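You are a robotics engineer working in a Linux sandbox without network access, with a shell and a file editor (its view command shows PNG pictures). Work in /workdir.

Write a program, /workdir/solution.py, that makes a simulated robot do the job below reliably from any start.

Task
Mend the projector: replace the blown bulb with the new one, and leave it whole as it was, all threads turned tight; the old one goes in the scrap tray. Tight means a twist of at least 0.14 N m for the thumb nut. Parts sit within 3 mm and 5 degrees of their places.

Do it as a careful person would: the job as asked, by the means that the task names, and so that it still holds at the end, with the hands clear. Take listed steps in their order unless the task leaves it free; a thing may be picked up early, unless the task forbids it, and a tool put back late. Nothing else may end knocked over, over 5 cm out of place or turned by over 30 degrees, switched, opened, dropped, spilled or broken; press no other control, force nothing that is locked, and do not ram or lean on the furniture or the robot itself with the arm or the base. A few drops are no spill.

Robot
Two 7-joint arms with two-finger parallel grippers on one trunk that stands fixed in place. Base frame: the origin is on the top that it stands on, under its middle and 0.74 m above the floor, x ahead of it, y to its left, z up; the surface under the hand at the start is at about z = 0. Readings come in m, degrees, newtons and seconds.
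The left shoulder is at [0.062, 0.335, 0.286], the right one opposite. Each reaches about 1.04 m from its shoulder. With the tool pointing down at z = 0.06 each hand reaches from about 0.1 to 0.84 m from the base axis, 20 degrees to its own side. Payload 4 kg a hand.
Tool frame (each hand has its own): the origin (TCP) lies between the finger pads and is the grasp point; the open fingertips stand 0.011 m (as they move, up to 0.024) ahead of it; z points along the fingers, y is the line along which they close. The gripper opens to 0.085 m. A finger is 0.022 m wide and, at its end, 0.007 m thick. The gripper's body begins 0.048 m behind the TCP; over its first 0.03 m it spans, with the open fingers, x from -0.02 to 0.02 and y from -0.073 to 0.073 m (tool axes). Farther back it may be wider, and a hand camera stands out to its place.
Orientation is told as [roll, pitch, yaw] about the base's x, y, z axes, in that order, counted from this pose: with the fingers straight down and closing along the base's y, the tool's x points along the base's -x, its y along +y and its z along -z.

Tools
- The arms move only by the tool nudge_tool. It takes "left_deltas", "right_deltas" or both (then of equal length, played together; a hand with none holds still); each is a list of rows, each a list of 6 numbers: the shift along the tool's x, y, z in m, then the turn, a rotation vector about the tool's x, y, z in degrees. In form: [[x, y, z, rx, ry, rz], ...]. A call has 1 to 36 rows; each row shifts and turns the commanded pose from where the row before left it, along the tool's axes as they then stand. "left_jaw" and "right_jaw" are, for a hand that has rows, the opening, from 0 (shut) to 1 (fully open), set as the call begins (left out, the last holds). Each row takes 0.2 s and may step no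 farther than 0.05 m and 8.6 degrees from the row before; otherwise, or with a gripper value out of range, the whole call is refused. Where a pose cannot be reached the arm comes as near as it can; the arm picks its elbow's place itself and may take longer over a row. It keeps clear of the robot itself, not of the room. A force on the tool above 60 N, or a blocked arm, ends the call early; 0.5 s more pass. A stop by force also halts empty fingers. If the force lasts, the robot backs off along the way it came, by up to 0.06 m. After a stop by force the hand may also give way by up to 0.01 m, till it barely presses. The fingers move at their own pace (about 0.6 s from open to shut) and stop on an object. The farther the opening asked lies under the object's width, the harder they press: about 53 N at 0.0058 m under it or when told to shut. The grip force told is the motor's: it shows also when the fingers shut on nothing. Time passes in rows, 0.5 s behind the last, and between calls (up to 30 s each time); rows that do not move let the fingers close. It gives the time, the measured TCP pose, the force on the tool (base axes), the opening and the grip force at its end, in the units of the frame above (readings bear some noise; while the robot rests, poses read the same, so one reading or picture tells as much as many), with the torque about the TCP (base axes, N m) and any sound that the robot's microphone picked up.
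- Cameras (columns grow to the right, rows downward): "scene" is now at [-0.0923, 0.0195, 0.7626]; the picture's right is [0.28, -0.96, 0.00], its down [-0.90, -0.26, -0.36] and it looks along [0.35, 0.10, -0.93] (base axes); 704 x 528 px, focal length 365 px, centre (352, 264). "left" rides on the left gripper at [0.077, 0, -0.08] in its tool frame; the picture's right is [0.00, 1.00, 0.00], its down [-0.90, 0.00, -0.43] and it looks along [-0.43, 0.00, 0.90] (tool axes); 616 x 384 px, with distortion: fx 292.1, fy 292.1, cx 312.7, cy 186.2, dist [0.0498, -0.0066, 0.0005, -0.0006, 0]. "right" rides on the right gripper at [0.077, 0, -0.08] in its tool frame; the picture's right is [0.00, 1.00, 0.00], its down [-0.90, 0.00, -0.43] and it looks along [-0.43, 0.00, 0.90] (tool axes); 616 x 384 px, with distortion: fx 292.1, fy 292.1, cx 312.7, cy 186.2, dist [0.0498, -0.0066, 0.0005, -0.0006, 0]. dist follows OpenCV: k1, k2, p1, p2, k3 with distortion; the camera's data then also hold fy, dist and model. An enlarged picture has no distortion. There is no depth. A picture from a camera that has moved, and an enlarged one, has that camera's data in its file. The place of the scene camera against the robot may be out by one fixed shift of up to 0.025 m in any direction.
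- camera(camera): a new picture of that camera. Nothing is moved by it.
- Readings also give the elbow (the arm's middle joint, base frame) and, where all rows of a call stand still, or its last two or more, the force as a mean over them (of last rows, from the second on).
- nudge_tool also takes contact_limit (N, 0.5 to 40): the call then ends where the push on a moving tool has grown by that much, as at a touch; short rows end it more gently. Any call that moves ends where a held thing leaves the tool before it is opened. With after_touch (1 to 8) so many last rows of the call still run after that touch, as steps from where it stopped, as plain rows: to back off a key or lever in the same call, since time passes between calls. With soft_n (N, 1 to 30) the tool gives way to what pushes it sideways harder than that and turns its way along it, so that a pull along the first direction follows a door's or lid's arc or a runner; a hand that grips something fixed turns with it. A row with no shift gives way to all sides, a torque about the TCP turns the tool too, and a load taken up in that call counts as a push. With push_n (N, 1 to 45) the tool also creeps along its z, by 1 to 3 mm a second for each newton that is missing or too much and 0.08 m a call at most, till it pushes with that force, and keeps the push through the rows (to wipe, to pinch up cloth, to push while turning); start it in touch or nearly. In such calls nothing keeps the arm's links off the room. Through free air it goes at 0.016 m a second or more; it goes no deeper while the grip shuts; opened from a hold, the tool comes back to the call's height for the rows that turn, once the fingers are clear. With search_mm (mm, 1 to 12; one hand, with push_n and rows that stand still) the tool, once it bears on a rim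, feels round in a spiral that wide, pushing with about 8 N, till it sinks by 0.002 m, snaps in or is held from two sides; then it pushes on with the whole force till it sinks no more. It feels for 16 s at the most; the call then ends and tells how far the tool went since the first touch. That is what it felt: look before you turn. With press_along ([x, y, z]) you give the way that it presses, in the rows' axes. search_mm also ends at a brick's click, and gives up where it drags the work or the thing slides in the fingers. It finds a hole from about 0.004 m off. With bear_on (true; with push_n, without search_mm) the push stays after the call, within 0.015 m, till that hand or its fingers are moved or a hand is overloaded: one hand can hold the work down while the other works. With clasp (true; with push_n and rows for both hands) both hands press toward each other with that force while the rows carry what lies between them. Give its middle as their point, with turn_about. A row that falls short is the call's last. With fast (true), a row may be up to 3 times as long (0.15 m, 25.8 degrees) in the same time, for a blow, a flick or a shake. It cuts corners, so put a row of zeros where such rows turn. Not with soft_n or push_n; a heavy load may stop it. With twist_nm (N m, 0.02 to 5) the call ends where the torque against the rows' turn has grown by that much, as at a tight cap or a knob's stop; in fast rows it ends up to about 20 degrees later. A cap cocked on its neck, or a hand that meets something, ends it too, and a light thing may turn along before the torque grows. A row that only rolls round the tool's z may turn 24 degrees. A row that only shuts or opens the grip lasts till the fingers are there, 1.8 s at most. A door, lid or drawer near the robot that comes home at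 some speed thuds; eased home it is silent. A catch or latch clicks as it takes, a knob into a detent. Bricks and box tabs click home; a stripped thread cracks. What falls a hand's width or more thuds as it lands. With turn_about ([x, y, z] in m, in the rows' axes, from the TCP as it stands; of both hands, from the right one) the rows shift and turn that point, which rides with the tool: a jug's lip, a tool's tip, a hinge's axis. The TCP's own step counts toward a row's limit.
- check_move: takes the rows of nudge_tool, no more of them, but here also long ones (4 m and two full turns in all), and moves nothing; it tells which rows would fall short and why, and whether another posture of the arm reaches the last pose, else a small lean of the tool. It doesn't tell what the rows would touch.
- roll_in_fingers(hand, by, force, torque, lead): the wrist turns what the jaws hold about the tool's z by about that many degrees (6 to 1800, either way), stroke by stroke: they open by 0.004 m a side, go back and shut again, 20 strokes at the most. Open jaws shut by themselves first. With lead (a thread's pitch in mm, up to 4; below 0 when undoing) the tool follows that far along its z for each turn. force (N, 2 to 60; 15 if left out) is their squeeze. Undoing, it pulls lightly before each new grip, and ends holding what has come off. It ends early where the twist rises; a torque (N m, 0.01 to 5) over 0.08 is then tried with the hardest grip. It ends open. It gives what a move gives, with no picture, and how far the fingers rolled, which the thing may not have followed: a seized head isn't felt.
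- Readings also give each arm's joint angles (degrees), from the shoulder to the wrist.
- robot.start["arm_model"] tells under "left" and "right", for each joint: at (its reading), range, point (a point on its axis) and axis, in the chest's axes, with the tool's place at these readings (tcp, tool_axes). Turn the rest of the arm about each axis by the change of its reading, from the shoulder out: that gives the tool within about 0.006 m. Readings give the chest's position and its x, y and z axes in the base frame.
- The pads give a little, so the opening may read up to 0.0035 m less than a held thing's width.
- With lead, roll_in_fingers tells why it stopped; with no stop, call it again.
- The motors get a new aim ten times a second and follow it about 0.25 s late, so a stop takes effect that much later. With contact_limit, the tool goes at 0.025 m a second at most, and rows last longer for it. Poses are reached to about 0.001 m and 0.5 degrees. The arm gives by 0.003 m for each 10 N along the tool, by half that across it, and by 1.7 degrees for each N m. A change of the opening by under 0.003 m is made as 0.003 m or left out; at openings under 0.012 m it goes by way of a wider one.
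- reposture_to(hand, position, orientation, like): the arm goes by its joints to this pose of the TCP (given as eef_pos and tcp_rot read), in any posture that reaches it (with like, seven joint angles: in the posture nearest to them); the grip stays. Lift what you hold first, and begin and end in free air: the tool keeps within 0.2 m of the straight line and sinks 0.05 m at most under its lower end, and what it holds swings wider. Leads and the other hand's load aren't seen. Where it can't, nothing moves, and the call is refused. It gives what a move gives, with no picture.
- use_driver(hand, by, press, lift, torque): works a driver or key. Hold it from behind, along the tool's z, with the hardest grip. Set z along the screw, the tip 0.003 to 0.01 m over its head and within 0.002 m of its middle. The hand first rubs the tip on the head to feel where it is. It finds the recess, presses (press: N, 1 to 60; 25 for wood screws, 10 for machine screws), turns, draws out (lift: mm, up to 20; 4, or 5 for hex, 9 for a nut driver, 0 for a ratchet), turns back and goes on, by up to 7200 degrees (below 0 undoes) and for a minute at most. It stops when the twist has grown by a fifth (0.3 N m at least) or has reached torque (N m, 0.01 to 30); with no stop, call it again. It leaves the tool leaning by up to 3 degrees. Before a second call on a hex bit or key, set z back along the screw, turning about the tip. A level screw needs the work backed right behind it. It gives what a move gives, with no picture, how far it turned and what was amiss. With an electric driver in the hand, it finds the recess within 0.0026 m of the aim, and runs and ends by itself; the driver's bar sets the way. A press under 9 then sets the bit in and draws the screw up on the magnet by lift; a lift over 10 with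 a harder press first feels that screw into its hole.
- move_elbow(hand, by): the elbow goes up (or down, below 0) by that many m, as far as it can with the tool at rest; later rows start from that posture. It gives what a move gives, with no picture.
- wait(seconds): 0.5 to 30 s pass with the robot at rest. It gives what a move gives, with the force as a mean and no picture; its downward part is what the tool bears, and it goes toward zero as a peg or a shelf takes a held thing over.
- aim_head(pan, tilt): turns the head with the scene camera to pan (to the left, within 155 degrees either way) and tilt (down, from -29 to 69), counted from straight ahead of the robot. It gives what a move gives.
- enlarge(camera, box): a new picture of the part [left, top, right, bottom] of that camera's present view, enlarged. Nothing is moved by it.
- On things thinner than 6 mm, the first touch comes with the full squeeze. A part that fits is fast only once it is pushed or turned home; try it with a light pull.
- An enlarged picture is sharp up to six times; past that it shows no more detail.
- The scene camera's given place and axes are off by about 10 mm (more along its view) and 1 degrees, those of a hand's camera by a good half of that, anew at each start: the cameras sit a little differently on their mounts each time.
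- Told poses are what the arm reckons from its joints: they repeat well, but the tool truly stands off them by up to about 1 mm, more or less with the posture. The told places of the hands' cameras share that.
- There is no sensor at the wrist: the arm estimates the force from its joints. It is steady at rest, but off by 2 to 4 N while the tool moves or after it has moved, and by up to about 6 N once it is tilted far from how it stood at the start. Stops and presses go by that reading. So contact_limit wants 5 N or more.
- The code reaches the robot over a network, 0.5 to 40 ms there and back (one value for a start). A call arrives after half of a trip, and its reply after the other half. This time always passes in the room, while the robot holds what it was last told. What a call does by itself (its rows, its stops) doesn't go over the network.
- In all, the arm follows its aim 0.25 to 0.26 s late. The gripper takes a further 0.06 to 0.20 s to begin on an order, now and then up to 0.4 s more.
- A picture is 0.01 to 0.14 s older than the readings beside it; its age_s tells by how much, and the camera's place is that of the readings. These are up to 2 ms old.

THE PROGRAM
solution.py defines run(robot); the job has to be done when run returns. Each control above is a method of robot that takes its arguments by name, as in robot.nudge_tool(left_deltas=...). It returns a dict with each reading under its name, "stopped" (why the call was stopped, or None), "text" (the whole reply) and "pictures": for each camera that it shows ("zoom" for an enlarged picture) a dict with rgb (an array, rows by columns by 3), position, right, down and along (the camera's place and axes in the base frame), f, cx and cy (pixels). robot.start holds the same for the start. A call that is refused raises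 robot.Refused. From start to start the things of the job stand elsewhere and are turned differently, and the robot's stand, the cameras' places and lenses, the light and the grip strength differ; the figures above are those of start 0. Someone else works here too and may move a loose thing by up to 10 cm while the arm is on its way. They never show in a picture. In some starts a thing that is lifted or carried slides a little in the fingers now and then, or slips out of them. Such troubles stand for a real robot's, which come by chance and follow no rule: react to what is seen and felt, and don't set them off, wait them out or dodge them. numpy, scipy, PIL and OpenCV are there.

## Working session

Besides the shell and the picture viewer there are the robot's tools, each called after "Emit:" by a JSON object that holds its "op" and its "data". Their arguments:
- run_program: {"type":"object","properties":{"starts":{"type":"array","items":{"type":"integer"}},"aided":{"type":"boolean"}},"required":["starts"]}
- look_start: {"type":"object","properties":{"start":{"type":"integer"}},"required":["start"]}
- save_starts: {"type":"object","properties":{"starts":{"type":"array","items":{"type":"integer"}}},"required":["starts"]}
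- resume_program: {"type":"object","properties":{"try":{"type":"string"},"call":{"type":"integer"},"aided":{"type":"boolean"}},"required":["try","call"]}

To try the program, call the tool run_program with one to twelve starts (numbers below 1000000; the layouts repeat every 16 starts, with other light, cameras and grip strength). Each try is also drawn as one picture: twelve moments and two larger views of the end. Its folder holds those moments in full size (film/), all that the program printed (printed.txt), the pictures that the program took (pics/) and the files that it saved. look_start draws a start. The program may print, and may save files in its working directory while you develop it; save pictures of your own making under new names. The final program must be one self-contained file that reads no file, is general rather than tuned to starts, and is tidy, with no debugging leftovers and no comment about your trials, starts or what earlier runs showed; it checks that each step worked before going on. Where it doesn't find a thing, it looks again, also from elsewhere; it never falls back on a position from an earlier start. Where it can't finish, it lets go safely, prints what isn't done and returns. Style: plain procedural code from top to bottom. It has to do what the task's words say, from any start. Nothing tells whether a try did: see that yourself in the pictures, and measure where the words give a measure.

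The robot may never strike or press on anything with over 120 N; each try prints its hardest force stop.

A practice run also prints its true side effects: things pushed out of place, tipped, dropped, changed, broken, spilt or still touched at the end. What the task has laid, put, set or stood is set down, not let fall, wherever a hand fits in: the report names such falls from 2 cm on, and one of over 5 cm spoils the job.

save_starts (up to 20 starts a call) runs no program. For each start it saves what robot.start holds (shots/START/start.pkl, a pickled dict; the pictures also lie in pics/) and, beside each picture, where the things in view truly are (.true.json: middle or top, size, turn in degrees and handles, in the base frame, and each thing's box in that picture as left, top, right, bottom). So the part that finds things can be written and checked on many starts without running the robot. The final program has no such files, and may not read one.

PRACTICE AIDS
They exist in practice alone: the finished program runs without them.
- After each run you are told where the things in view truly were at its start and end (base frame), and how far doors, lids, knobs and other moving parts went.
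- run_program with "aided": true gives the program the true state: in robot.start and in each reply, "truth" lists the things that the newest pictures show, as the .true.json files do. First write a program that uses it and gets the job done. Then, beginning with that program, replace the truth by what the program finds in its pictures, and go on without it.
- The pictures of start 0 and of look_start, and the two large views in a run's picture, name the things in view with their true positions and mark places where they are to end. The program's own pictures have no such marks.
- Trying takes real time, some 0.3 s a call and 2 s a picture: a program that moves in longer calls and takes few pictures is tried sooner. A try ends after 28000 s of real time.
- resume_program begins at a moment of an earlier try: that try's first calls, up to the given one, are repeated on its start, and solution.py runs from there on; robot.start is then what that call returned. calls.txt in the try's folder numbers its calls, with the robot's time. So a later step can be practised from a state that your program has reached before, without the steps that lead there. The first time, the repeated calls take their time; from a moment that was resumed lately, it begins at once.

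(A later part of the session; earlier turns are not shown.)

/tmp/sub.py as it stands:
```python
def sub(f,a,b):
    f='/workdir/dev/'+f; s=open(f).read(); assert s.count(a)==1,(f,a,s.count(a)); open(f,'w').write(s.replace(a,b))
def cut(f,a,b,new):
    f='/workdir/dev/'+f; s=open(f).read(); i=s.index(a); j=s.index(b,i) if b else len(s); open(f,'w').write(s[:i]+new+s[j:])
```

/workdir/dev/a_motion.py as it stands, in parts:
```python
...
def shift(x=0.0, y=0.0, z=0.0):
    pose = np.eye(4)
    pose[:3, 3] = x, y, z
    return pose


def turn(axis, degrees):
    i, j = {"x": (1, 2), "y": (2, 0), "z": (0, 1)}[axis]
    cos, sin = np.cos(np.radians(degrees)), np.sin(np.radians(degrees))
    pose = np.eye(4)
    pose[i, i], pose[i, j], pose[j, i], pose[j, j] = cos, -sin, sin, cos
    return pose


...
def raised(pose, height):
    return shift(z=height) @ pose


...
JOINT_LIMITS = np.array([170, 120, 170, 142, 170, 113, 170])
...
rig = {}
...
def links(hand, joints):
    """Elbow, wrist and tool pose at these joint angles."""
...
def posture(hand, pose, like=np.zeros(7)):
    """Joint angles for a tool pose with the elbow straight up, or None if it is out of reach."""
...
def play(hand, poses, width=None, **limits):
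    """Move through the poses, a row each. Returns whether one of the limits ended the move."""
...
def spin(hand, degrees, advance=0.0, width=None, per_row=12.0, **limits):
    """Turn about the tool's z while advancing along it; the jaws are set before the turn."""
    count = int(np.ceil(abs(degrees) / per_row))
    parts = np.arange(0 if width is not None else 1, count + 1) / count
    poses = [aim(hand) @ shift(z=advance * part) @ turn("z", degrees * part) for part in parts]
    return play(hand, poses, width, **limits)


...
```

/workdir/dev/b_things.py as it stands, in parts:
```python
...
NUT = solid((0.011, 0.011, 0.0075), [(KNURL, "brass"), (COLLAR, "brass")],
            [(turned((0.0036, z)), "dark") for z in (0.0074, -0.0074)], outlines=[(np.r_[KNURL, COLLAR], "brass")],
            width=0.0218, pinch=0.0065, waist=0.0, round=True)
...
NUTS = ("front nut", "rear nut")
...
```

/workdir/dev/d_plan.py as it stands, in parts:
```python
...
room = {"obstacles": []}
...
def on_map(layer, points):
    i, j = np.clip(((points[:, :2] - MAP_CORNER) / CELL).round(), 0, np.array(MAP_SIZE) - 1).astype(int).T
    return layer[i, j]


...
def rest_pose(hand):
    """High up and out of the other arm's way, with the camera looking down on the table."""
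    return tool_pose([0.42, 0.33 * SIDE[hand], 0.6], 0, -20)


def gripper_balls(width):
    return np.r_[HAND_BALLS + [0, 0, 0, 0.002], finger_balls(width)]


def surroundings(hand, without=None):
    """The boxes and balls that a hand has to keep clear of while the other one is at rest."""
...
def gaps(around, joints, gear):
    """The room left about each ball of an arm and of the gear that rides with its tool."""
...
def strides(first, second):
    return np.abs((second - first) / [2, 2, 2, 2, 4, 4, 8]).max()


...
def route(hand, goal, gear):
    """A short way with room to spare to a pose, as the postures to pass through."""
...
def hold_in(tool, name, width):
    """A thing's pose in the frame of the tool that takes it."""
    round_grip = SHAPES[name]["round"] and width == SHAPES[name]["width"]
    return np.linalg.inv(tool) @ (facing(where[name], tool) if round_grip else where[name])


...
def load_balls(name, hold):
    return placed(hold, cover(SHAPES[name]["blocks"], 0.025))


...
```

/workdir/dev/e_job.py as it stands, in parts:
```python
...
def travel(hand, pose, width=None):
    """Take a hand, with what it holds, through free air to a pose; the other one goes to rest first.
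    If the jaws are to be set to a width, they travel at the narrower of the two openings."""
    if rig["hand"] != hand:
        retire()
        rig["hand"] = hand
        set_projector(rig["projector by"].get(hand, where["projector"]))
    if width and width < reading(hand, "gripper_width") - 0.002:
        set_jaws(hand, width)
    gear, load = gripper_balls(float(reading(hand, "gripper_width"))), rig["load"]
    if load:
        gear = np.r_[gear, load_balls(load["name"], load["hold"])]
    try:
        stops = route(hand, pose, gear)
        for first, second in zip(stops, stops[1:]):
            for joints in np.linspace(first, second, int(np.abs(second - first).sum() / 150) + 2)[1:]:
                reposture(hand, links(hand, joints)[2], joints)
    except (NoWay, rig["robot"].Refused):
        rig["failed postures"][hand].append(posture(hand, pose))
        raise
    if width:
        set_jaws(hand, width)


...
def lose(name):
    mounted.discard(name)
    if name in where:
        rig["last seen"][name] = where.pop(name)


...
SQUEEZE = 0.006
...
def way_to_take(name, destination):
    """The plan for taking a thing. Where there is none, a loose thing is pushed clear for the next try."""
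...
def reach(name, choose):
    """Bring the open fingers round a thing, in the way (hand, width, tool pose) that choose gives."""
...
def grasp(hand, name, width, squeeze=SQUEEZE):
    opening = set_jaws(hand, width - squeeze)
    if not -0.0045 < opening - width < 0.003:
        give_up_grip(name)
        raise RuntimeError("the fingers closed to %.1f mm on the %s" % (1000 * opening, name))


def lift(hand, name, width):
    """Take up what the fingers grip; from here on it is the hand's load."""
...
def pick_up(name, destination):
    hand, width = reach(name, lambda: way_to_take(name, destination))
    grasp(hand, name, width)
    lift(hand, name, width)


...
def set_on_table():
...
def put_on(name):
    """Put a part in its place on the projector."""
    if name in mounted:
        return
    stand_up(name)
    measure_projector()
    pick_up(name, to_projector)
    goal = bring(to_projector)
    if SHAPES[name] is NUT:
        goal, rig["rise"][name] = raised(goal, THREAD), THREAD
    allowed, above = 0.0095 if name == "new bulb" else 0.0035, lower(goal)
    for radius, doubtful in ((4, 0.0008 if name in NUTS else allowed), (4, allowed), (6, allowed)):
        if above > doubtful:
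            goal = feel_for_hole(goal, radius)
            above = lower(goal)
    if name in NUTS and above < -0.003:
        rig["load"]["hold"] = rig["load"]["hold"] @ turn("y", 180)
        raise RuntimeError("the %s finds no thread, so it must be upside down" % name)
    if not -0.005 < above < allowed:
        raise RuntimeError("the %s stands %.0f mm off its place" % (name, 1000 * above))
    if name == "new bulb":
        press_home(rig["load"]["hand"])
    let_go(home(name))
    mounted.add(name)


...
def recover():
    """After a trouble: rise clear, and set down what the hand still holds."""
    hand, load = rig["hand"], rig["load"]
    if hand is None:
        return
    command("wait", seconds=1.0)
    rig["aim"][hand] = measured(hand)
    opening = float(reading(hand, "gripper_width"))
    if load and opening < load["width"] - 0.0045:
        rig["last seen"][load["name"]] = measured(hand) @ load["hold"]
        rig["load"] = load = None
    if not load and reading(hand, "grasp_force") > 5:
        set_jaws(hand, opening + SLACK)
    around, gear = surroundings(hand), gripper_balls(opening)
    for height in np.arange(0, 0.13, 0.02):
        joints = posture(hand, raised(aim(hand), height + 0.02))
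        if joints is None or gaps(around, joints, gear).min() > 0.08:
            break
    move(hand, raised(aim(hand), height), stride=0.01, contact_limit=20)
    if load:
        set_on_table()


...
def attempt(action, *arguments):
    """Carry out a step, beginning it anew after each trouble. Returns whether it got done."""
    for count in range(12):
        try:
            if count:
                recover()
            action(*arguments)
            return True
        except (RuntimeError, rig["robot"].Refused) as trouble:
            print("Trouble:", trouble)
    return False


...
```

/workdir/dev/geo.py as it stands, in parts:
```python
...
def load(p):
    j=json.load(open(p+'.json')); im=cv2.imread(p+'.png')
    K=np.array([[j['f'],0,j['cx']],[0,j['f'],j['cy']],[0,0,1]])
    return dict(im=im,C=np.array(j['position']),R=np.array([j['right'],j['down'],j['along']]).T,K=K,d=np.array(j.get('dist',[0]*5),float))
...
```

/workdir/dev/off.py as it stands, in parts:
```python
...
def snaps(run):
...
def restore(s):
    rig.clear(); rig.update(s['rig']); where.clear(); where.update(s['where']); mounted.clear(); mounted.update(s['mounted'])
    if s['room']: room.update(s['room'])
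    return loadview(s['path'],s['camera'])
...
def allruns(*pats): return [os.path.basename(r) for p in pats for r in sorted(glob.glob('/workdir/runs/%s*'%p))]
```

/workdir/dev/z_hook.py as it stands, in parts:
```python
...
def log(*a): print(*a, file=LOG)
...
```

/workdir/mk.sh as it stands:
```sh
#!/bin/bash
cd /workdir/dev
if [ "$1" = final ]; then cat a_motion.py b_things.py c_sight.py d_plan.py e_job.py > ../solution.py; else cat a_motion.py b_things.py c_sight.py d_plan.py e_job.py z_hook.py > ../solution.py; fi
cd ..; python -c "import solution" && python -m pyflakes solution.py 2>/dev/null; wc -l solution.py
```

```bash
cd /workdir && cat > /tmp/ed.py <<'EOF'
exec(open('/tmp/sub.py').read())
sub('e_job.py','''    hand, width = reach(name, lambda: way_to_take(name, destination))
    grasp(hand, name, width)
    lift(hand, name, width)
''','''    hand, width = reach(name, lambda: way_to_take(name, destination))
    grasp(hand, name, width, squeeze=width if name in NUTS else SQUEEZE)
    lift(hand, name, width)
''')
sub('e_job.py','''    if name in NUTS and above < -0.003:
        rig["load"]["hold"] = rig["load"]["hold"] @ turn("y", 180)
        raise RuntimeError("the %s finds no thread, so it must be upside down" % name)
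    if not -0.005 < above < allowed:
''','''    if not (-0.003 if name in NUTS else -0.005) < above < allowed:
''')
sub('e_job.py','''    if load:
        set_on_table()


def let_go_here''','''    if load:
        set_on_table()
        lose(load["name"])


def let_go_here''')
sub('e_job.py','''"""After a trouble: rise clear, and set down what the hand still holds."""''','''"""After a trouble: rise clear, and set down what the hand still holds, to be looked at afresh."""''')
EOF
python /tmp/ed.py && ./mk.sh && grep -n "Trouble" runs/025_start112/printed.txt runs/025_start121/printed.txt | cut -c1-170; cat lg.sh; cat dev/z_hook.py
```

```text
2020 solution.py
runs/025_start112/printed.txt:1:Trouble: the rear nut has slipped out
runs/025_start112/printed.txt:2:Trouble: the rear nut sticks
runs/025_start112/printed.txt:3:Trouble: no hand has room to move the rear nut
runs/025_start112/printed.txt:4:Trouble: the right hand has no clear way to its goal
runs/025_start112/printed.txt:5:Trouble: the right hand stopped: stopped (right hand): the held thing left the tool; the commanded pose is now the measured one
runs/025_start121/printed.txt:1:Trouble: the new bulb isn't where it was
runs/025_start121/printed.txt:2:Trouble: the front nut finds no thread, so it must be upside down
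runs/025_start121/printed.txt:3:Trouble: the right hand stopped: stopped in row 6 (right hand): the held thing left the tool; the commanded pose is now the measured one
runs/025_start121/printed.txt:4:Trouble: the right hand stopped: stopped (right hand): the held thing left the tool; the commanded pose is now the measured one
runs/025_start121/printed.txt:5:Trouble: the right hand stopped: stopped (right hand): the held thing left the tool; the commanded pose is now the measured one
runs/025_start121/printed.txt:6:Trouble: what looked like the rear nut is something else
runs/025_start121/printed.txt:7:Trouble: what looked like the rear nut is something else
runs/025_start121/printed.txt:8:Trouble: what looked like the rear nut is something else
runs/025_start121/printed.txt:9:Trouble: what looked like the rear nut is something else
runs/025_start121/printed.txt:10:Trouble: what looked like the rear nut is something else
runs/025_start121/printed.txt:11:Trouble: what looked like the rear nut is something else
runs/025_start121/printed.txt:12:Trouble: what looked like the rear nut is something else
runs/025_start121/printed.txt:13:Trouble: what looked like the rear nut is something else
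runs/025_start121/printed.txt:14:Trouble: what looked like the rear nut is something else
runs/025_start121/printed.txt:15:Trouble: what looked like the rear nut is something else
#!/bin/bash
# lg.sh run pattern before after
grep -n -B${3:-3} -A${4:-3} -E "$2" runs/$1/log.txt | sed -E 's/ q\[[^]]*\]//; s/; the commanded pose is now.*//; s/  +/ /g' | cut -c1-${W:-190}


# ---- development logging
import sys, time, traceback
LOG = open('log.txt', 'w', buffering=1)
def log(*a): print(*a, file=LOG)
np.set_printoptions(precision=4, suppress=True, linewidth=200)
PIC = [0]; TRUTH = {}
NAMES = {'hood': 'lamp hood', 'new bulb': 'new bulb', 'old bulb': 'blown', 'front nut': 'thumb nut', 'rear nut': 'thumb nut', 'tray': 'scrap tray', 'holder': 'bulb holder'}
def true_of(name, near):
    c = [t for t in TRUTH.get('now', []) if NAMES.get(name, '?') in t['name'] and 'centre' in t and not t['name'].startswith('goal')]
    return min(c, key=lambda t: np.linalg.norm(np.array(t['centre']) - near), default=None)
def compare(tag, name, pose):
    t = true_of(name, pose[:3, 3])
    if t: log('      TRUE', tag, name, 'true-mine mm', ((np.array(t['centre']) - pose[:3, 3]) * 1e3).round(1), 'yaw', t.get('yaw'), 'tilt', t.get('tilt'), 'mine yaw %.0f tilt %.0f' % (bearing(pose[:3, 0]) if upright(pose) else bearing(-pose[:3, 2]), np.degrees(np.arccos(np.clip(pose[2, 2], -1, 1)))))
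import pickle
SNAPF = open('snaps.pkl', 'wb')
def SNAP(n, cam, st, r):
    pickle.dump({'n': n, 'camera': cam, 'stack': st, 'where': dict(where), 'mounted': set(mounted), 'truth': r.get('truth'), 'rig': {k: ({a: b for a, b in v.items() if a not in ('pictures', 'text', 'truth')} if k == 'now' else v) for k, v in rig.items() if k != 'robot'}, 'room': dict(room) if 'free' in room and room['free'] is not TRUTH.get('room') and not TRUTH.update(room=room['free']) else None}, SNAPF); SNAPF.flush()
def command(name, **a):
    st = [f.name for f in traceback.extract_stack()[:-1]]
    st = st[len(st) - st[::-1].index('attempt'):] if 'attempt' in st else st[-2:]
    st = '>'.join(n for n in st if n not in ('play', 'move', '<genexpr>', 'reposture', 'wrapped'))
    try: r = getattr(rig['robot'], name)(**a)
    except rig['robot'].Refused as e:
        log('REFUSED', st, name, a if name != 'nudge_tool' else '', e); raise
    if 'clock' in r: rig['now'] = r
    if name in ('camera', 'enlarge'):
        PIC[0] += 1; TRUTH['now'] = r.get('truth') or []
        log('   pic %d %s %s %s' % (PIC[0], name, a['camera'], st))
        SNAP(PIC[0], a['camera'], st, r)
        if rig['load']: compare('load', rig['load']['name'], measured(rig['load']['hand']) @ rig['load']['hold'])
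        return r
    h = a.get('hand') or next((h for h in SIDE if h + '_deltas' in a), rig['hand'] or 'left')
    extra = [l for l in r['text'].split('\n') if not l.startswith(('left_', 'right_', 'clock', 'chest', 'head', 'left joints', 'right joints', 'stopped', 'truth'))]
    log('%6.1f %s %s %s %s F%s M%.2f w%.1f g%.0f q%s %s %s' % (r['clock'], st, h[0], (reading(h, 'eef_pos') * 1e3).round(1).tolist(), reading(h, 'tcp_rot').tolist(), reading(h, 'wrist_force').round().astype(int).tolist(), reading(h, 'moment')[2], 1e3 * reading(h, 'gripper_width'), reading(h, 'grasp_force'), reading(h, 'joint angles').round().astype(int).tolist(), ('STOP ' + r['stopped'][:110]) if r['stopped'] else '', ' ; '.join(extra)[:220]))
    return r
def hook(fname, after):
    f = globals()[fname]
    def wrapped(*a, **k):
        r = f(*a, **k); after(r, *a, **k); return r
    globals()[fname] = wrapped
def _sight(r, view, name):
    log('      sight', name, 'moved', (row_between(np.linalg.inv(r) @ where[name], where[name]) * [1e3, 1e3, 1e3, 1, 1, 1]).round(1), 'like %.2f' % likeness(view, name, where[name])); compare('sight', name, where[name])
hook('sight', _sight)
def _seek(r, view, name):
    log('      seek', name, view['camera'], None if r is None else r[:3, 3].round(3))
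    if r is not None: compare('seek', name, r)
hook('seek', _seek)
def _sp(r, view):
    p = where['projector']; q = fit([view], 'projector', p, p, (0.005, 0.005, 0, 0, 0, 2))
    log('      projector fit', (row_between(p, q)[[0, 1, 5]] * [1e3, 1e3, 1]).round(1), 'like %.2f' % likeness(view, 'projector', q))
hook('sight_projector', _sp)
hook('fit_projector', lambda r, v, *a, **k: log('      CAL', v[0]['camera'], len(v), (rig['camera error'][v[0]['camera']] * [1e3, 1e3, 1e3, 1, 1, 1]).round(2), r[:2, 3].round(4), round(bearing(r[:3, 0]), 2)))
hook('lower', lambda r, *a: log('      LOWER', rig['load']['name'], round(r * 1e3, 1)))
hook('watch_load', lambda r: compare('watched', rig['load']['name'], measured(rig['load']['hand']) @ rig['load']['hold']) if rig['load']['name'] == 'hood' else None)
_seated = seated
def seated(hand, name):
    look(hand); a = true_of(name, home(name)[:3, 3])
    if a and PROBE:
        start = aim(hand); set_jaws(hand, 0); spin(hand, 40, per_row=8); set_jaws(hand, 0.031); look(hand); b = true_of(name, home(name)[:3, 3]); rig['aim'][hand] = measured(hand); move(hand, start)
        log('      PROBE nut turned further by', (a['yaw'] - b['yaw'] + 180) % 360 - 180, 'z', a['centre'][2])
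    return _seated(hand, name)
PROBE = False
hook('turning_room', lambda r, *a: log('      ARC', r))
_attempt = attempt
def attempt(action, *a):
    log('=== STEP', action.__name__, *a)
    def wrapped(*b):
        try: return action(*b)
        except (RuntimeError, rig['robot'].Refused) as e:
            log('!!! TROUBLE', e); raise
    try: return _attempt(wrapped, *a)
    except Exception:
        log(traceback.format_exc()); print(traceback.format_exc()[-250:]); raise SystemExit(0)
```

```bash
cd /workdir && W=200 ./lg.sh 025_start112 "TROUBLE" 7 3 | head -70
```

```text
589-1189.6 screw_on>put_on>pick_up>lift r [330.3, -501.1, 86.5] [0.2, -0.1, 180.0] F[-1, 1, -1] M-0.11 w21.5 g26 
590-1214.8 screw_on>put_on>bring>travel r [492.6, -542.3, 308.7] [31.4, 7.8, -129.0] F[-2, -1, 0] M0.01 w21.5 g25 
591-1219.5 screw_on>put_on>bring>travel r [527.1, -214.8, 405.6] [-19.6, 37.0, 169.4] F[-2, -1, 0] M-0.13 w21.5 g25 
592-1224.3 screw_on>put_on>bring>travel r [326.1, 49.6, 511.2] [-49.1, -22.3, 136.6] F[-2, 0, 0] M-0.32 w21.5 g25 
593-1226.2 screw_on>put_on>bring>travel r [169.3, -81.0, 233.3] [0.2, 0.1, 150.5] F[0, 0, 1] M-0.01 w21.5 g25 
594-1228.3 screw_on>put_on>lower>feel_down r [169.7, -80.3, 194.7] [0.2, 0.0, 150.5] F[-2, 1, 0] M-0.08 w21.5 g25 
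595-1229.6 screw_on>put_on>lower>feel_down r [170.1, -79.9, 193.3] [0.0, 0.1, 150.5] F[-3, 0, 3] M-0.06 w12.5 g4 STOP stopped in row 4 (right hand): the force on the tool changed by as much as was ask
596:!!! TROUBLE the rear nut has slipped out
597-1231.1 recover r [170.3, -79.5, 193.1] [-0.1, 0.0, 150.5] F[-2, 0, 6] M-0.02 w15.8 g0 
598-1234.0 recover r [169.7, -80.2, 251.1] [-0.1, 0.0, 150.5] F[-1, 0, -1] M-0.22 w15.8 g0 
599- pic 80 camera right screw_on>put_on>stand_up>find>viewpoints>look
--
642-1295.0 screw_on>put_on>pick_up>reach>true_up l [168.9, -80.8, 240.2] [0.0, 0.1, 0.1] F[1, 1, 1] M-0.07 w34.3 g0 
643-1297.9 screw_on>put_on>pick_up>reach>feel_down l [168.5, -80.7, 179.6] [0.0, 0.1, 0.1] F[2, 2, 0] M0.06 w34.3 g0 
644-1299.5 screw_on>put_on>pick_up>grasp>set_jaws l [168.3, -80.3, 180.4] [0.1, 0.1, 0.1] F[2, 4, 0] M0.01 w21.5 g25 
645-1300.6 screw_on>put_on>pick_up>lift l [168.5, -82.1, 182.9] [-0.2, 0.1, 0.1] F[3, 0, 4] M-0.01 w21.1 g24 STOP stopped in row 3 (left hand): the force on the tool changed by as much as was asked; t
646-1301.3 screw_on>put_on>pick_up>lift l [168.5, -82.0, 182.9] [-0.2, 0.1, 0.1] F[2, 1, 9] M-0.01 w21.1 g24 
647-1302.7 screw_on>put_on>pick_up>lift>let_go>set_jaws l [168.6, -82.4, 183.2] [-0.3, 0.1, 0.1] F[2, 1, 2] M-0.04 w35.3 g0 
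648-1304.0 screw_on>put_on>pick_up>lift>let_go l [168.6, -79.8, 237.9] [0.1, 0.1, 0.1] F[2, 0, -1] M0.04 w35.3 g0 
649:!!! TROUBLE the rear nut sticks
650-1305.5 recover l [168.5, -79.9, 237.7] [0.2, 0.1, 0.1] F[2, 0, -1] M0.05 w35.3 g0 
651-1306.8 recover l [168.2, -79.7, 258.1] [0.2, 0.0, 0.1] F[2, -1, -2] M-0.08 w35.3 g0 
652-1312.8 screw_on>put_on>measure_projector>circle_projector>travel l [160.8, -36.8, 247.9] [-0.4, 0.0, 100.2] F[2, 0, 0] M0.00 w35.3 g0 
--
674-1355.3 screw_on>put_on>pick_up>reach><lambda>>way_to_take>push_clear>travel l [111.5, -76.4, 297.8] [10.0, -29.1, 116.9] F[0, -1, -1] M0.04 w1.7 g0 
675-1356.8 screw_on>put_on>pick_up>reach><lambda>>way_to_take>push_clear>travel l [148.9, -113.2, 167.3] [0.0, -25.0, 120.0] F[1, 1, -1] M0.16 w1.7 g0 
676-1357.5 screw_on>put_on>pick_up>reach><lambda>>way_to_take>push_clear>travel>set_jaws l [148.9, -113.2, 168.0] [0.0, -24.9, 120.0] F[1, 2, -1] M0.15 w1.7 g0 
677-1360.5 screw_on>put_on>pick_up>reach><lambda>>way_to_take>push_clear>feel_down l [148.6, -113.0, 108.1] [0.0, -25.0, 120.0] F[3, 0, -1] M0.15 w1.7 g0 
678-1362.8 screw_on>put_on>pick_up>reach><lambda>>way_to_take>push_clear l [184.6, -113.7, 107.9] [0.0, -24.9, 120.0] F[2, -1, -2] M0.04 w1.7 g0 
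679-1364.3 screw_on>put_on>pick_up>reach><lambda>>way_to_take>push_clear>give_up_grip>recover l [184.3, -113.7, 108.1] [0.0, -24.9, 120.0] F[2, -1, -2] M0.03 w1.7 g0 
680-1369.6 screw_on>put_on>pick_up>reach><lambda>>way_to_take>push_clear>give_up_grip>recover l [183.8, -113.7, 228.7] [0.0, -24.8, 120.0] F[2, -1, -2] M0.11 w1.7 g0 
681:!!! TROUBLE no hand has room to move the rear nut
682-1371.1 recover l [183.8, -113.5, 228.0] [0.0, -24.9, 120.0] F[2, -1, -2] M0.11 w1.7 g0 
683-1374.8 recover l [183.9, -113.9, 308.1] [0.0, -24.8, 120.0] F[2, 0, -4] M0.06 w1.7 g0 
684- pic 100 camera left screw_on>put_on>stand_up>find>viewpoints>look
--
761-1527.2 screw_on>put_on>stand_up>pick_up>reach>travel>set_jaws r [305.9, -451.8, 89.3] [-0.1, -29.9, 131.9] F[-3, -1, 0] M-0.28 w34.7 g0 
762- pic 123 camera right screw_on>put_on>stand_up>pick_up>reach>look
763- sight rear nut moved [ 0. 0.4 -0.1 0.9 0. -0. ] like 0.86
764-1528.1 screw_on>put_on>stand_up>pick_up>reach>true_up r [305.7, -451.9, 89.3] [-0.1, -29.9, 130.9] F[-1, -2, 0] M-0.25 w34.7 g0 
765-1531.0 screw_on>put_on>stand_up>pick_up>reach>feel_down r [305.8, -451.3, 29.1] [-0.1, -29.9, 130.9] F[-3, 1, 0] M-0.22 w34.7 g0 
766-1532.1 screw_on>put_on>stand_up>pick_up>grasp>set_jaws r [305.7, -451.3, 29.2] [-0.1, -30.0, 130.9] F[-3, 1, 0] M-0.21 w22.1 g33 
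767-1535.0 screw_on>put_on>stand_up>pick_up>lift r [305.9, -451.6, 89.6] [-0.1, -29.9, 130.9] F[-1, -1, 0] M-0.21 w22.1 g32 
768:!!! TROUBLE the right hand has no clear way to its goal
769-1545.2 recover r [305.8, -451.6, 89.3] [-0.1, -29.9, 130.9] F[-1, -1, 0] M-0.23 w22.1 g33 
770-1550.5 recover r [305.6, -451.5, 209.5] [-0.1, -29.9, 130.9] F[-2, 1, -2] M-0.16 w22.1 g33 
771-1556.0 recover>set_on_table>bring>travel r [310.5, -449.0, 88.7] [0.0, -29.7, 140.1] F[0, 0, -1] M-0.02 w22.1 g32 
--
798- sight rear nut moved [ 0. -0.3 0. -1.9 0. 0. ] like 0.83
799-1599.8 screw_on>put_on>stand_up>pick_up>reach>true_up r [317.9, -450.6, 87.4] [0.1, -44.9, 139.0] F[-3, 2, 1] M-0.15 w34.7 g0 
800-1602.7 screw_on>put_on>stand_up>pick_up>reach>feel_down r [317.7, -450.4, 27.6] [0.1, -44.9, 139.1] F[-1, 1, 2] M-0.11 w34.7 g0 
801-1604.3 screw_on>put_on>stand_up>pick_up>grasp>set_jaws r [317.8, -450.5, 27.3] [0.1, -44.9, 139.1] F[-2, 1, 2] M-0.11 w22.1 g25 
802-1607.5 screw_on>put_on>stand_up>pick_up>lift r [317.9, -450.2, 87.6] [0.1, -44.9, 139.1] F[-1, -1, 0] M-0.23 w22.1 g25 
803-1616.3 screw_on>put_on>stand_up>set_on_table>bring>travel r [292.0, -428.3, 116.8] [-48.6, -14.0, -135.8] F[-2, 0, 0] M-0.24 w21.5 g24 
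804-1619.4 screw_on>put_on>stand_up>set_on_table>bring>travel r [276.1, -416.9, 135.5] [-44.2, 19.6, -101.7] F[-2, 1, 0] M0.04 w14.9 g0 STOP stopped (right hand): the held thing left the tool
805:!!! TROUBLE the right hand stopped: stopped (right hand): the held thing left the tool
806-1620.9 recover r [276.1, -416.8, 135.6] [-44.2, 19.6, -101.7] F[-2, 1, 0] M0.03 w14.9 g0 
807-1626.2 recover r [275.5, -417.1, 254.9] [-44.2, 19.6, -101.6] F[-3, 1, 0] M-0.18 w14.9 g0 
808- pic 130 camera right screw_on>put_on>stand_up>find>viewpoints>look
```

```bash
cd /workdir && cat > dev/t52.py <<'EOF'
import re,glob,sys
tot=0;hi=[]
for d in sorted(glob.glob('runs/02[25]_start*')):
    try: L=open(d+'/log.txt').read().split('\n')
    except: continue
    cur=[];step=''
    for l in L+['']:
        if l.startswith('=== STEP'): step=l[9:]
        m=re.match(r'\s*([\d.]+) (\S*bring>travel) (\w) \[([^\]]*)\]',l)
        if m: cur.append((float(m.group(1)),[float(x) for x in m.group(4).split(',')]))
        elif re.match(r'\s*[\d.]+ ',l) or l=='':
            if cur:
                tot+=1; z=max(c[1][2] for c in cur)
                if z>275: hi.append((d[5:],step,len(cur),round(z)))
            cur=[]
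print(tot,len(hi))
for h in hi: print(*h)
EOF
python dev/t52.py
```

```text
247 94
022_start100 take_nut_off rear nut 3 279
022_start100 clear_away hood 4 280
022_start100 scrap old bulb 3 283
022_start100 put_on hood 3 362
022_start101 take_nut_off front nut 3 289
022_start101 clear_away hood 3 318
022_start101 put_on hood 4 342
022_start102 take_nut_off front nut 4 341
022_start102 clear_away hood 4 291
022_start102 scrap old bulb 3 309
022_start102 put_on hood 4 290
022_start103 take_nut_off rear nut 3 280
022_start103 clear_away hood 3 280
022_start103 scrap old bulb 4 289
022_start103 put_on hood 3 298
022_start104 take_nut_off front nut 2 283
022_start104 clear_away hood 4 310
022_start104 scrap old bulb 3 291
022_start104 put_on new bulb 2 289
022_start104 put_on hood 4 284
022_start104 screw_on front nut 3 277
022_start105 clear_away hood 3 323
022_start105 scrap old bulb 3 288
022_start105 put_on new bulb 3 289
022_start106 stand_up new bulb 5 312
022_start106 clear_away hood 4 307
022_start106 scrap old bulb 3 351
022_start107 stand_up new bulb 5 303
022_start107 clear_away hood 4 297
022_start107 scrap old bulb 4 320
022_start107 put_on hood 4 291
022_start107 screw_on rear nut 2 288
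022_start108 take_nut_off front nut 3 282
022_start108 clear_away hood 3 302
022_start108 scrap old bulb 4 310
022_start108 put_on hood 3 308
022_start109 clear_away hood 4 311
022_start109 scrap old bulb 4 288
022_start109 put_on new bulb 3 289
022_start109 put_on hood 4 298
022_start110 clear_away hood 4 290
022_start110 put_on new bulb 3 281
022_start110 put_on hood 4 293
022_start111 take_nut_off front nut 2 282
022_start111 clear_away hood 4 340
022_start111 put_on new bulb 4 350
022_start111 put_on hood 4 346
025_start112 stand_up new bulb 5 387
025_start112 take_nut_off rear nut 5 515
025_start112 clear_away hood 4 340
025_start112 put_on new bulb 6 468
025_start112 put_on hood 4 356
025_start112 screw_on rear nut 4 511
025_start112 screw_on rear nut 2 354
025_start113 clear_away hood 3 292
025_start113 put_on new bulb 2 282
025_start113 put_on hood 3 290
025_start114 take_nut_off front nut 2 282
025_start114 clear_away hood 3 376
025_start114 scrap old bulb 4 291
025_start114 put_on hood 3 326
025_start115 stand_up new bulb 5 289
025_start115 clear_away hood 3 372
025_start115 put_on hood 4 349
025_start115 screw_on front nut 3 298
025_start116 stand_up new bulb 4 346
025_start116 take_nut_off rear nut 3 279
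025_start116 clear_away hood 3 372
025_start116 put_on hood 3 320
025_start117 take_nut_off front nut 2 282
025_start117 clear_away hood 3 293
025_start117 put_on hood 3 290
025_start118 take_nut_off rear nut 2 286
025_start118 clear_away hood 3 342
025_start118 scrap old bulb 3 308
025_start118 put_on hood 3 355
025_start119 clear_away hood 3 284
025_start119 scrap old bulb 4 289
025_start119 put_on hood 3 294
025_start120 scrap old bulb 3 299
025_start120 put_on new bulb 3 289
025_start120 put_on hood 4 285
025_start121 take_nut_off front nut 3 279
025_start121 scrap old bulb 3 296
025_start121 put_on new bulb 3 289
025_start121 put_on hood 4 286
025_start122 stand_up new bulb 5 293
025_start122 clear_away hood 3 277
025_start122 scrap old bulb 4 300
025_start123 stand_up new bulb 5 275
025_start123 take_nut_off front nut 2 304
025_start123 clear_away hood 3 292
025_start123 scrap old bulb 4 294
025_start123 put_on hood 3 289
```

```bash
cd /workdir && cat dev/off.py && cat dev/t47.py && cat dev/t51.py && python dev/t51.py 2>&1 | tail -50 | cut -c1-170
```

```text
import json,glob,os,re,pickle,sys,time
def loadpic(path):
    path=path.replace('.png','').replace('.json','')
    j=json.load(open(path+'.json')); j['rgb']=cv2.imread(path+'.png')[...,::-1].copy(); return j
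def loadview(path,cam=None):
    p=loadpic(path); cam=cam or re.search(r'_(left|right|scene|zoom)',os.path.basename(path)).group(1)
    v=make_view(cam,p); v['bgr']=p['rgb'][...,::-1].copy(); v['path']=path; return v
def reset():
    rig['camera error']={c:np.zeros(6) for c in('left','right','scene')}; rig['false leads']={}; rig['cast']={}; where.clear(); mounted.clear(); mounted.update(('hood','front nut','rear nut','old bulb'))
reset()
TRUE={}
for s in range(16):
    T={}
    for f in glob.glob(f'/workdir/shots/{s}/pics/*.true.json'):
        for t in json.load(open(f))['things']: T[t['name']]=t
    TRUE[s]=T
TRAYS={0:(.249,.281,-81),1:(.161,-.178,95),2:(.064,-.166,99),3:(.276,.303,-79),4:(.211,.302,-66),5:(.214,-.192,82),6:(.307,.287,-82),7:(.272,-.321,96),8:(.23,-.156,116),9:(.272,-.173,87),10:(.125,-.179,117),11:(.085,-.185,96),12:(.202,.254,-93),13:(.198,-.143,103),14:(.228,-.203,64),15:(.26,.287,-101)}
RUNS=sorted(glob.glob('/workdir/runs/01[23]_start*'),key=lambda r:int(r.split('start')[-1])%16)
def startno(r): return int(r.split('start')[-1])
def pics(r): return sorted(p for p in glob.glob(r+'/pics/*.png') if '/000_' not in p)
def true_projector(s):
    t=TRUE[s%16]['lamp hood']; return shift(t['centre'][0],t['centre'][1],0)@turn('z',t['yaw']+180)
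def true_world(s):
    b=TRUE[s%16]['new bulb']; t=TRAYS[s%16]; P=true_projector(s)
    return {'projector':P,'new bulb':shift(*b['centre'][:2],.0125)@turn('z',b['yaw']+180)@turn('y',90),'tray':shift(t[0],t[1],.014)@turn('z',t[2]),'holder':P@shift(-.21,.01,.009)}
def rectify(v,T,z,ur,vr,res):
    u,w=np.meshgrid(np.arange(*ur,res),np.arange(vr[1],vr[0],-res))
    px=project(v,apply(T,np.c_[u.ravel(),w.ravel(),np.full(u.size,z)])).reshape(*u.shape,2)
    return sample(v['bgr'],px)
def tile(ims,cols):
    H=max(i.shape[0] for i in ims);W=max(i.shape[1] for i in ims); rows=(len(ims)+cols-1)//cols
    M=np.zeros((rows*H,cols*W,3),np.uint8)
    for k,i in enumerate(ims):
        r,c=divmod(k,cols); M[r*H:r*H+i.shape[0],c*W:c*W+i.shape[1]]=i
    return M
def overlay(v,name,pose,im=None,k=1):
    if im is None: im=cv2.resize(v['bgr'],None,fx=k,fy=k)
    for pts,_ in pieces(name,'parts')+pieces(name,'details'):
        for u in project(v,outline(v,apply(pose,pts))[0]): cv2.circle(im,tuple(int(round((a+.5)*k-.5)) for a in u),0 if k==1 else 1,(255,0,255),-1)
    return im
def yawof(P): return bearing(P[:3,0]) if upright(P) else bearing(P[:3,2])
np.set_printoptions(precision=4,suppress=True,linewidth=160)
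NAMES = {'hood': 'lamp hood', 'new bulb': 'new bulb', 'old bulb': 'blown', 'front nut': 'thumb nut', 'rear nut': 'thumb nut', 'tray': 'scrap tray', 'holder': 'bulb holder'}
def snaps(run):
    r='/workdir/runs/'+run; F=sorted(pics(r),key=lambda p:int(p.split('/')[-1].split('_')[0])); out=[]
    with open(r+'/snaps.pkl','rb') as f:
        while 1:
            try: s=pickle.load(f)
            except EOFError: break
            s['path']=F[s['n']-1] if s['n']<=len(F) else None; s['run']=run; out.append(s)
    rm=next((s['room'] for s in out if s['room']),None)
    if rm is None and not run.startswith('018'):
        rm=next((x[0]['room'] for r2 in allruns('018') if startno(r2)%16==startno(run)%16 for x in [snaps(r2)]),None)
    for s in out: rm=s['room']=s['room'] or rm
    return [s for s in out if s['path']]
def restore(s):
    rig.clear(); rig.update(s['rig']); where.clear(); where.update(s['where']); mounted.clear(); mounted.update(s['mounted'])
    if s['room']: room.update(s['room'])
    return loadview(s['path'],s['camera'])
def true_of(s,name,near):
    c=[t for t in s['truth'] or [] if NAMES.get(name,'?') in t['name'] and 'centre' in t and not t['name'].startswith('goal')]
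    return min(c,key=lambda t:np.linalg.norm(np.array(t['centre'])-near),default=None)
def allruns(*pats): return [os.path.basename(r) for p in pats for r in sorted(glob.glob('/workdir/runs/%s*'%p))]
for f in ('a_motion','b_things','c_sight','d_plan','e_job','off'): exec(open('/workdir/dev/'+f+'.py').read())
def show(tag,name):
    t=time.time()
    try: r=plan(name,to_table); print(tag,name,where[name][:3,3],'GRIP',r[0],r[1],'%.0fs'%(time.time()-t)); return
    except NoWay: pass
    t1=time.time(); r=plan_push(name)
    print(tag,name,where[name][:3,3],'PUSH',r and (r[0],r[1][:3,3],r[1][:3,2].round(2),r[2][:3,3]),'%.0fs + %.0fs'%(t1-t,time.time()-t1))
def after_examine(run,name,k=0):
    S=snaps(run); idx=[i for i,s in enumerate(S) if s['stack'].endswith('examine>look_closer') and list(s['where'])[-1]==name and (i+1==len(S) or 'examine' not in S[i+1]['stack'])]
    i=idx[k]; z=[]
    while 'examine' in S[i]['stack']:
        if S[i]['stack'].endswith('closer'): z.append(S[i])
        i-=1
    V=[restore(s) for s in z]; rig['false leads']={}; p=attitude_seen(V,name,where[name][:3,3])
    if p is not None: where[name]=p
    print('   tilt %.0f'%np.degrees(np.arccos(where[name][2,2])),p is not None); show(run,name)
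if __name__=='__main__':
  for a in sys.argv[1:]:
    run,name,k=a.split(':'); after_examine(run,name,int(k))
import glob,re,numpy as np
rows=[]
for f in sorted(glob.glob('/workdir/runs/01[6-9]_*/log.txt')+glob.glob('/workdir/runs/02[025-9]*/log.txt')+glob.glob('/workdir/runs/03*/log.txt')):
    L=open(f).read().split('\n')
    for i,l in enumerate(L):
        if 'TROUBLE' in l and ('held thing left' in l or 'slipped out' in l):
            p=next(x for x in L[i::-1] if re.search(r' [lr] \[',x)); pos=np.array(eval(re.search(r'\[[^]]*\]',p).group(0)))/10
            nxt=next((x for x in L[i:] if 'seek' in x and '[' in x and 'TRUE' not in x),None)
            name=re.search(r'seek (.*?) (left|right|scene)',next(x for x in L[i:]+['seek ? left'] if re.search(r'seek (.*?) (left|right|scene)',x) and 'tray' not in x)).group(1)
            at=np.array([float(a) for a in re.search(r'\[(.*)\]',nxt).group(1).split()])*100 if nxt else np.full(3,np.nan)
            rows.append((name[-4:],pos[2],'%s %s %-10s from %s to %s went %.0f'%(f.split('/')[-2].replace('start',''),name,p.split()[1].split('>')[-1],pos.round().astype(int).tolist(),at.round().tolist(),np.linalg.norm(at[:2]-pos[:2]))))
for r in sorted(rows): print(r[2])
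022_106 front nut lift       from [36, 1, 6] to [36.0, 1.0, 1.0] went 0
025_121 front nut lift       from [36, 21, 6] to [36.0, 22.0, 1.0] went 1
025_114 front nut lift       from [30, 10, 9] to [30.0, 10.0, 1.0] went 0
025_118 rear nut travel     from [30, 13, 9] to [26.0, 10.0, 1.0] went 5
019_67 rear nut travel     from [39, 21, 9] to [41.0, 15.0, 1.0] went 6
020_77 front nut travel     from [36, 11, 12] to [38.0, 21.0, 1.0] went 10
025_112 rear nut travel     from [28, -42, 14] to [26.0, -42.0, 1.0] went 2
025_121 rear nut travel     from [36, 16, 14] to [39.0, 13.0, 1.0] went 4
022_110 front nut travel     from [31, 1, 19] to [29.0, -5.0, 1.0] went 6
025_112 rear nut feel_down  from [17, -8, 19] to [16.0, -8.0, 16.0] went 1
019_73 front nut travel     from [31, 21, 20] to [31.0, 22.0, 1.0] went 1
022_102 front nut lift       from [13, 1, 21] to [13.0, 1.0, 16.0] went 0
019_67 rear nut lift       from [17, -8, 22] to [14.0, -6.0, 16.0] went 3
025_121 rear nut travel     from [32, 28, 23] to [16.0, 7.0, 9.0] went 26
020_83 rear nut travel     from [28, -50, 35] to [29.0, 18.0, 1.0] went 67
016_3 ? lift       from [15, -4, 22] to [nan, nan, nan] went nan
019_73 new bulb lift       from [29, 32, 5] to [29.0, 31.0, 1.0] went 0
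019_78 hood lift       from [6, -17, 14] to [2.0, -16.0, 4.0] went 4
022_106 hood lift       from [20, 14, 21] to [20.0, 14.0, 11.0] went 0
```

```bash
cd /workdir && cat > dev/t53.py <<'EOF'
for f in ('a_motion','b_things','c_sight','d_plan','e_job','off'): exec(open('/workdir/dev/'+f+'.py').read())
def cases(run):
    L=open('/workdir/runs/%s/log.txt'%run).read().split('\n'); S={s['n']:s for s in snaps(run)}; pic=None; last=None; cur=None; step=''
    for l in L+['']:
        if l.startswith('=== STEP'): step=l[9:]
        m=re.match(r'\s+pic (\d+)',l)
        if m and not cur: pic=int(m.group(1))
        m=re.match(r'\s*([\d.]+) (\S*) (\w) (\[[^\]]*\]) (\[[^\]]*\]).* w([\d.]+) .*q(\[[^\]]*\])',l)
        if not m: continue
        rec=(m.group(2),m.group(3),eval(m.group(4)),eval(m.group(5)),float(m.group(6))/1e3,eval(m.group(7)),'STOP' in l)
        if rec[0].endswith('bring>travel'):
            if cur is None: cur=[last,pic,step]
            cur.append(rec)
        else:
            if cur and 'nut' in cur[2] and cur[0][0].endswith('lift') and not cur[-1][6] and rec[0].endswith(('feel_down','true_up')): yield run,cur[2],S[cur[1]],cur[0],cur[-1]
            cur=None
        last=rec
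def pose_of(r):
    p=shift(*np.array(r[2])/1e3); p[:3,:3]=Rotation.from_euler('xyz',r[3],degrees=True).as_matrix()@np.diag([-1.,1,-1]); return p
def run_case(c):
    run,stepname,s,a,b=c; restore(s); name=' '.join(stepname.split()[1:]); hand={'l':'left','r':'right'}[a[1]]
    rig['now']=dict(rig['now']); rig['now'][hand+'_joint angles']=a[5]
    hold=hold_in(raised(pose_of(a),-0.06),name,NUT['width']); hold[:3,3]=(0,0,0.018); rig['load']={'name':name,'hand':hand,'hold':hold}; lose(name)
    gear=np.r_[gripper_balls(a[4]),load_balls(name,hold)]; t=time.time()
    try: st=route(hand,pose_of(b),gear)
    except RuntimeError as e: return None
    Z=np.concatenate([[links(hand,q)[2][:3,3] for q in np.linspace(p,r,int(strides(p,r))+1,endpoint=False)] for p,r in zip(st,st[1:])])
    G=min(gaps(surroundings(hand),q,gear).min() for p,r in zip(st,st[1:]) for q in np.linspace(p,r,int(strides(p,r))+1,endpoint=False))
    return len(st)-1,len(Z),Z[:,2].max(),(Z[:,2]>0.22).sum(),np.maximum(Z[:,2]-.12,0).sum(),(on_map(room['free'],Z)<0.02).sum(),G,time.time()-t
if __name__=='__main__':
    if not os.path.exists('/tmp/cases.pkl'): pickle.dump([c for r in allruns('022','025') for c in cases(r)],open('/tmp/cases.pkl','wb'))
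    C=pickle.load(open('/tmp/cases.pkl','rb'))
    if len(sys.argv)>1: exec(open(sys.argv[1]).read())
    R=[(c,run_case(c)) for c in C]; A=np.array([r for c,r in R if r])
    print(len(C),len(A),'legs,len,maxz,n>22,excess,offtable,gap,time'); print(A.mean(axis=0)); print(np.percentile(A,90,axis=0)); print(A.max(axis=0), A[:,6].min())
    for c,r in R:
        if r is None or r[2]>0.3: print(c[0],c[1],r and np.round(r,2))
EOF
time python dev/t53.py
```

```text
99 99 legs,len,maxz,n>22,excess,offtable,gap,time
[ 2.101  19.1212  0.254   6.8889  1.476   0.303   0.0287  3.1092]
[ 3.     29.      0.2876 12.2     2.2222  0.      0.0417  7.6248]
[ 4.     71.      0.5168 62.     14.7767  9.      0.0447 21.8965] -0.007582105601567574
022_start101 take_nut_off front nut [ 2.   20.    0.32 11.    1.95  0.    0.04  4.67]
022_start102 take_nut_off front nut [ 3.   56.    0.35 33.    6.56  0.    0.02  8.07]
022_start111 screw_on rear nut [ 3.   25.    0.33 13.    2.4   0.    0.03  7.38]
025_start112 take_nut_off rear nut [ 4.   42.    0.52 35.    8.69  9.    0.03 12.23]
025_start112 screw_on rear nut [ 3.   71.    0.42 62.   14.78  9.    0.04 18.87]
025_start112 screw_on rear nut [ 2.   20.    0.35  9.    1.91  0.    0.02 12.03]
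025_start115 take_nut_off rear nut [ 3.   24.    0.3  12.    2.35  0.    0.02  6.14]
real	5m11.775s
user	5m3.337s
sys	0m0.744s
```

```bash
cd /workdir && grep -n "squeeze=width if name in NUTS" dev/e_job.py && cat > /tmp/v1.py <<'EOF'
def waypoints(around, ends, gear):
    hand, dice = around["hand"], np.random.default_rng(0)

    def room_at(joints):
        usable = (np.abs(joints) < JOINT_LIMITS).all() and joints[3] > 20 and joints[1] > -15
        return gaps(around, joints, gear).min() if usable else -1.0

    postures = [posture(hand, rest_pose(hand))]
    top = max(links(hand, end)[2][2, 3] for end in ends)
    for end, far in (ends, ends[::-1]):
        postures += [posture(hand, raised(links(hand, end)[2], height), end) for height in (0.04, 0.1, 0.2)]
        for part in (0, 0.2, 0.4, 0.6) if rig["load"] else ():
            joints = end + part * (far - end)
            pose = links(hand, joints)[2]
            for level in (top - 0.04, top):
                postures.append(posture(hand, raised(pose, level - pose[2, 3]), joints))
        for joints in (end, end):
            for size in (0.5, 0.5, 1, 1, 1, 1.5, 2):
                joints = max(joints + size * dice.normal(size=(16, 7)) * [4, 4, 0, 5, 8, 8, 12], key=room_at)
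                postures += [joints, np.r_[joints[:4], far[4:]], np.r_[far[0], joints[1:]]]
    return [joints for joints in postures if joints is not None and room_at(joints) > 0]
EOF
time python dev/t53.py /tmp/v1.py
```

```text
349:    grasp(hand, name, width, squeeze=width if name in NUTS else SQUEEZE)
99 99 legs,len,maxz,n>22,excess,offtable,gap,time
[ 2.0909 18.9596  0.2511  7.1212  1.4741  0.303   0.0292  4.4063]
[ 3.     29.      0.2844 13.      2.2099  0.      0.0417 11.1134]
[ 4.     71.      0.5168 62.     14.7767  9.      0.0447 26.806 ] -0.007582105601567574
022_start101 take_nut_off front nut [ 2.   20.    0.32 11.    1.95  0.    0.04  7.27]
022_start102 take_nut_off front nut [ 3.   56.    0.35 33.    6.56  0.    0.02 13.63]
022_start111 screw_on rear nut [ 3.   25.    0.33 13.    2.4   0.    0.03 10.16]
025_start112 take_nut_off rear nut [ 4.   42.    0.52 35.    8.69  9.    0.03 14.41]
025_start112 screw_on rear nut [ 3.   71.    0.42 62.   14.78  9.    0.04 23.55]
025_start112 screw_on rear nut [ 2.   20.    0.35  9.    1.91  0.    0.02 18.64]
real	7m20.120s
user	6m47.530s
sys	0m0.907s
```

```bash
cd /workdir && ./mk.sh final && python - <<'EOF'
import ast,re
s=open('solution.py').read(); L=s.split('\n')
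print('long lines',[i+1 for i,l in enumerate(L) if len(l)>120])
print('trailing ws',[i+1 for i,l in enumerate(L) if l!=l.rstrip()])
print('3+ blanks',[s[:m.start()].count('\n')+1 for m in re.finditer(r'\n{4,}',s)])
for i,l in enumerate(L):
    if l.startswith('# -----') and not (L[i-1]=='' ): print('no blank before section',i+1)
    if l.startswith(('def ','class ')) and not (L[i-1]=='' and L[i-2]==''): print('blank before def',i+1,l[:40])
    if l.startswith('# -----') and L[i-2]!='': print('one blank before section',i+1,l[-20:])
print('end',repr(s[-60:]))
T=ast.parse(s); names=[n.name for n in T.body if isinstance(n,(ast.FunctionDef,ast.ClassDef))]
for n in T.body:
    if isinstance(n,ast.Assign):
        for t in n.targets: names+= [e.id for e in ast.walk(t) if isinstance(e,ast.Name)]
for n in names:
    if len(re.findall(r'\b'+n+r'\b',s))<2: print('unused',n)
print('dups',[n for n in set(names) if names.count(n)>1])
print([l for l in L if 'print(' in l or 'open(' in l or 'truth' in l])
print([ (i+1,l) for i,l in enumerate(L) if '#' in l and not l.startswith('# -----')])
EOF
grep -n "per_row\|spin(" solution.py | cut -c1-150
```

```text
1945 solution.py
long lines []
trailing ws []
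3+ blanks []
one blank before section 15 -------------- poses
one blank before section 755 ----------- the room
end '))\n            return\n    print("The projector is mended.")\n'
dups []
['            print("Trouble:", trouble)', '            print("Not done:", "; ".join(what for what, *_ in STEPS[index:-1]))', '    print("The projector is mended.")']
[(266, "# A shape has a frame at its middle, z along its axis (the projector's is on the table under the"), (267, '# hood, x toward the lens). Its "parts" are convex coloured pieces to find it by, "outlines" and'), (268, '# "details" serve to fit it, and "blocks" are the boxes that the robot has to keep clear of.'), (756, '# Whatever is neither bare wood nor a known thing counts as an obstacle: a wall if it is very wide,'), (757, '# otherwise something as tall as a stand-up leaflet.')]
249:def spin(hand, degrees, advance=0.0, width=None, per_row=12.0, **limits):
251:    count = int(np.ceil(abs(degrees) / per_row))
1687:    spin(hand, -sign * (high - low) / 2, width=NUT["width"] + 0.009)
1692:    spin(hand, -stroke, width=NUT["width"] + 0.009)
1713:        spin(hand, stroke, advance=rig["rise"][name] - rise)
1753:        spin(hand, stroke, advance=rig["rise"][name] - rise)
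```

```bash
cd /workdir && cat > /tmp/ed.py <<'EOF'
exec(open('/tmp/sub.py').read())
sub('a_motion.py','def spin(hand, degrees, advance=0.0, width=None, per_row=12.0, **limits):','def spin(hand, degrees, advance=0.0, width=None):')
sub('a_motion.py','count = int(np.ceil(abs(degrees) / per_row))','count = int(np.ceil(abs(degrees) / 12))')
sub('a_motion.py','''for part in parts]
    return play(hand, poses, width, **limits)''','''for part in parts]
    play(hand, poses, width)''')
sub('e_job.py','''        except (RuntimeError, rig["robot"].Refused) as trouble:
            print("Trouble:", trouble)''','''        except (RuntimeError, ValueError, LookupError, rig["robot"].Refused) as trouble:
            print("Trouble:", trouble)''')
s=open('/workdir/dev/c_sight.py').read(); open('/workdir/dev/c_sight.py','w').write(s.rstrip('\n')+'\n\n\n')
EOF
python /tmp/ed.py && ./mk.sh final && sed -n 750,760p solution.py | cut -c1-100 && rm -rf dev_bak5 && cp -r dev dev_bak5 && cp solution.py /tmp/final_v1.py && df -h /workdir | tail -1
```

```text
1946 solution.py
        poses = hood_fits(views, rests)
    else:
        poses = [fit_resting(views, name, pose) for pose in rests + [raised(home(nut), THREAD) for n
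    return max(poses, key=lambda pose: support(views, name, pose))


# ----------------------------------------------------------------------------- the room
# Whatever is neither bare wood nor a known thing counts as an obstacle: a wall if it is very wide,
# otherwise something as tall as a stand-up leaflet.

CELL, MAP_CORNER, MAP_SIZE = 0.01, np.array([-0.9, -1.1]), (200, 220)
/dev/vda        252G  4.5G   77G   6% /
```

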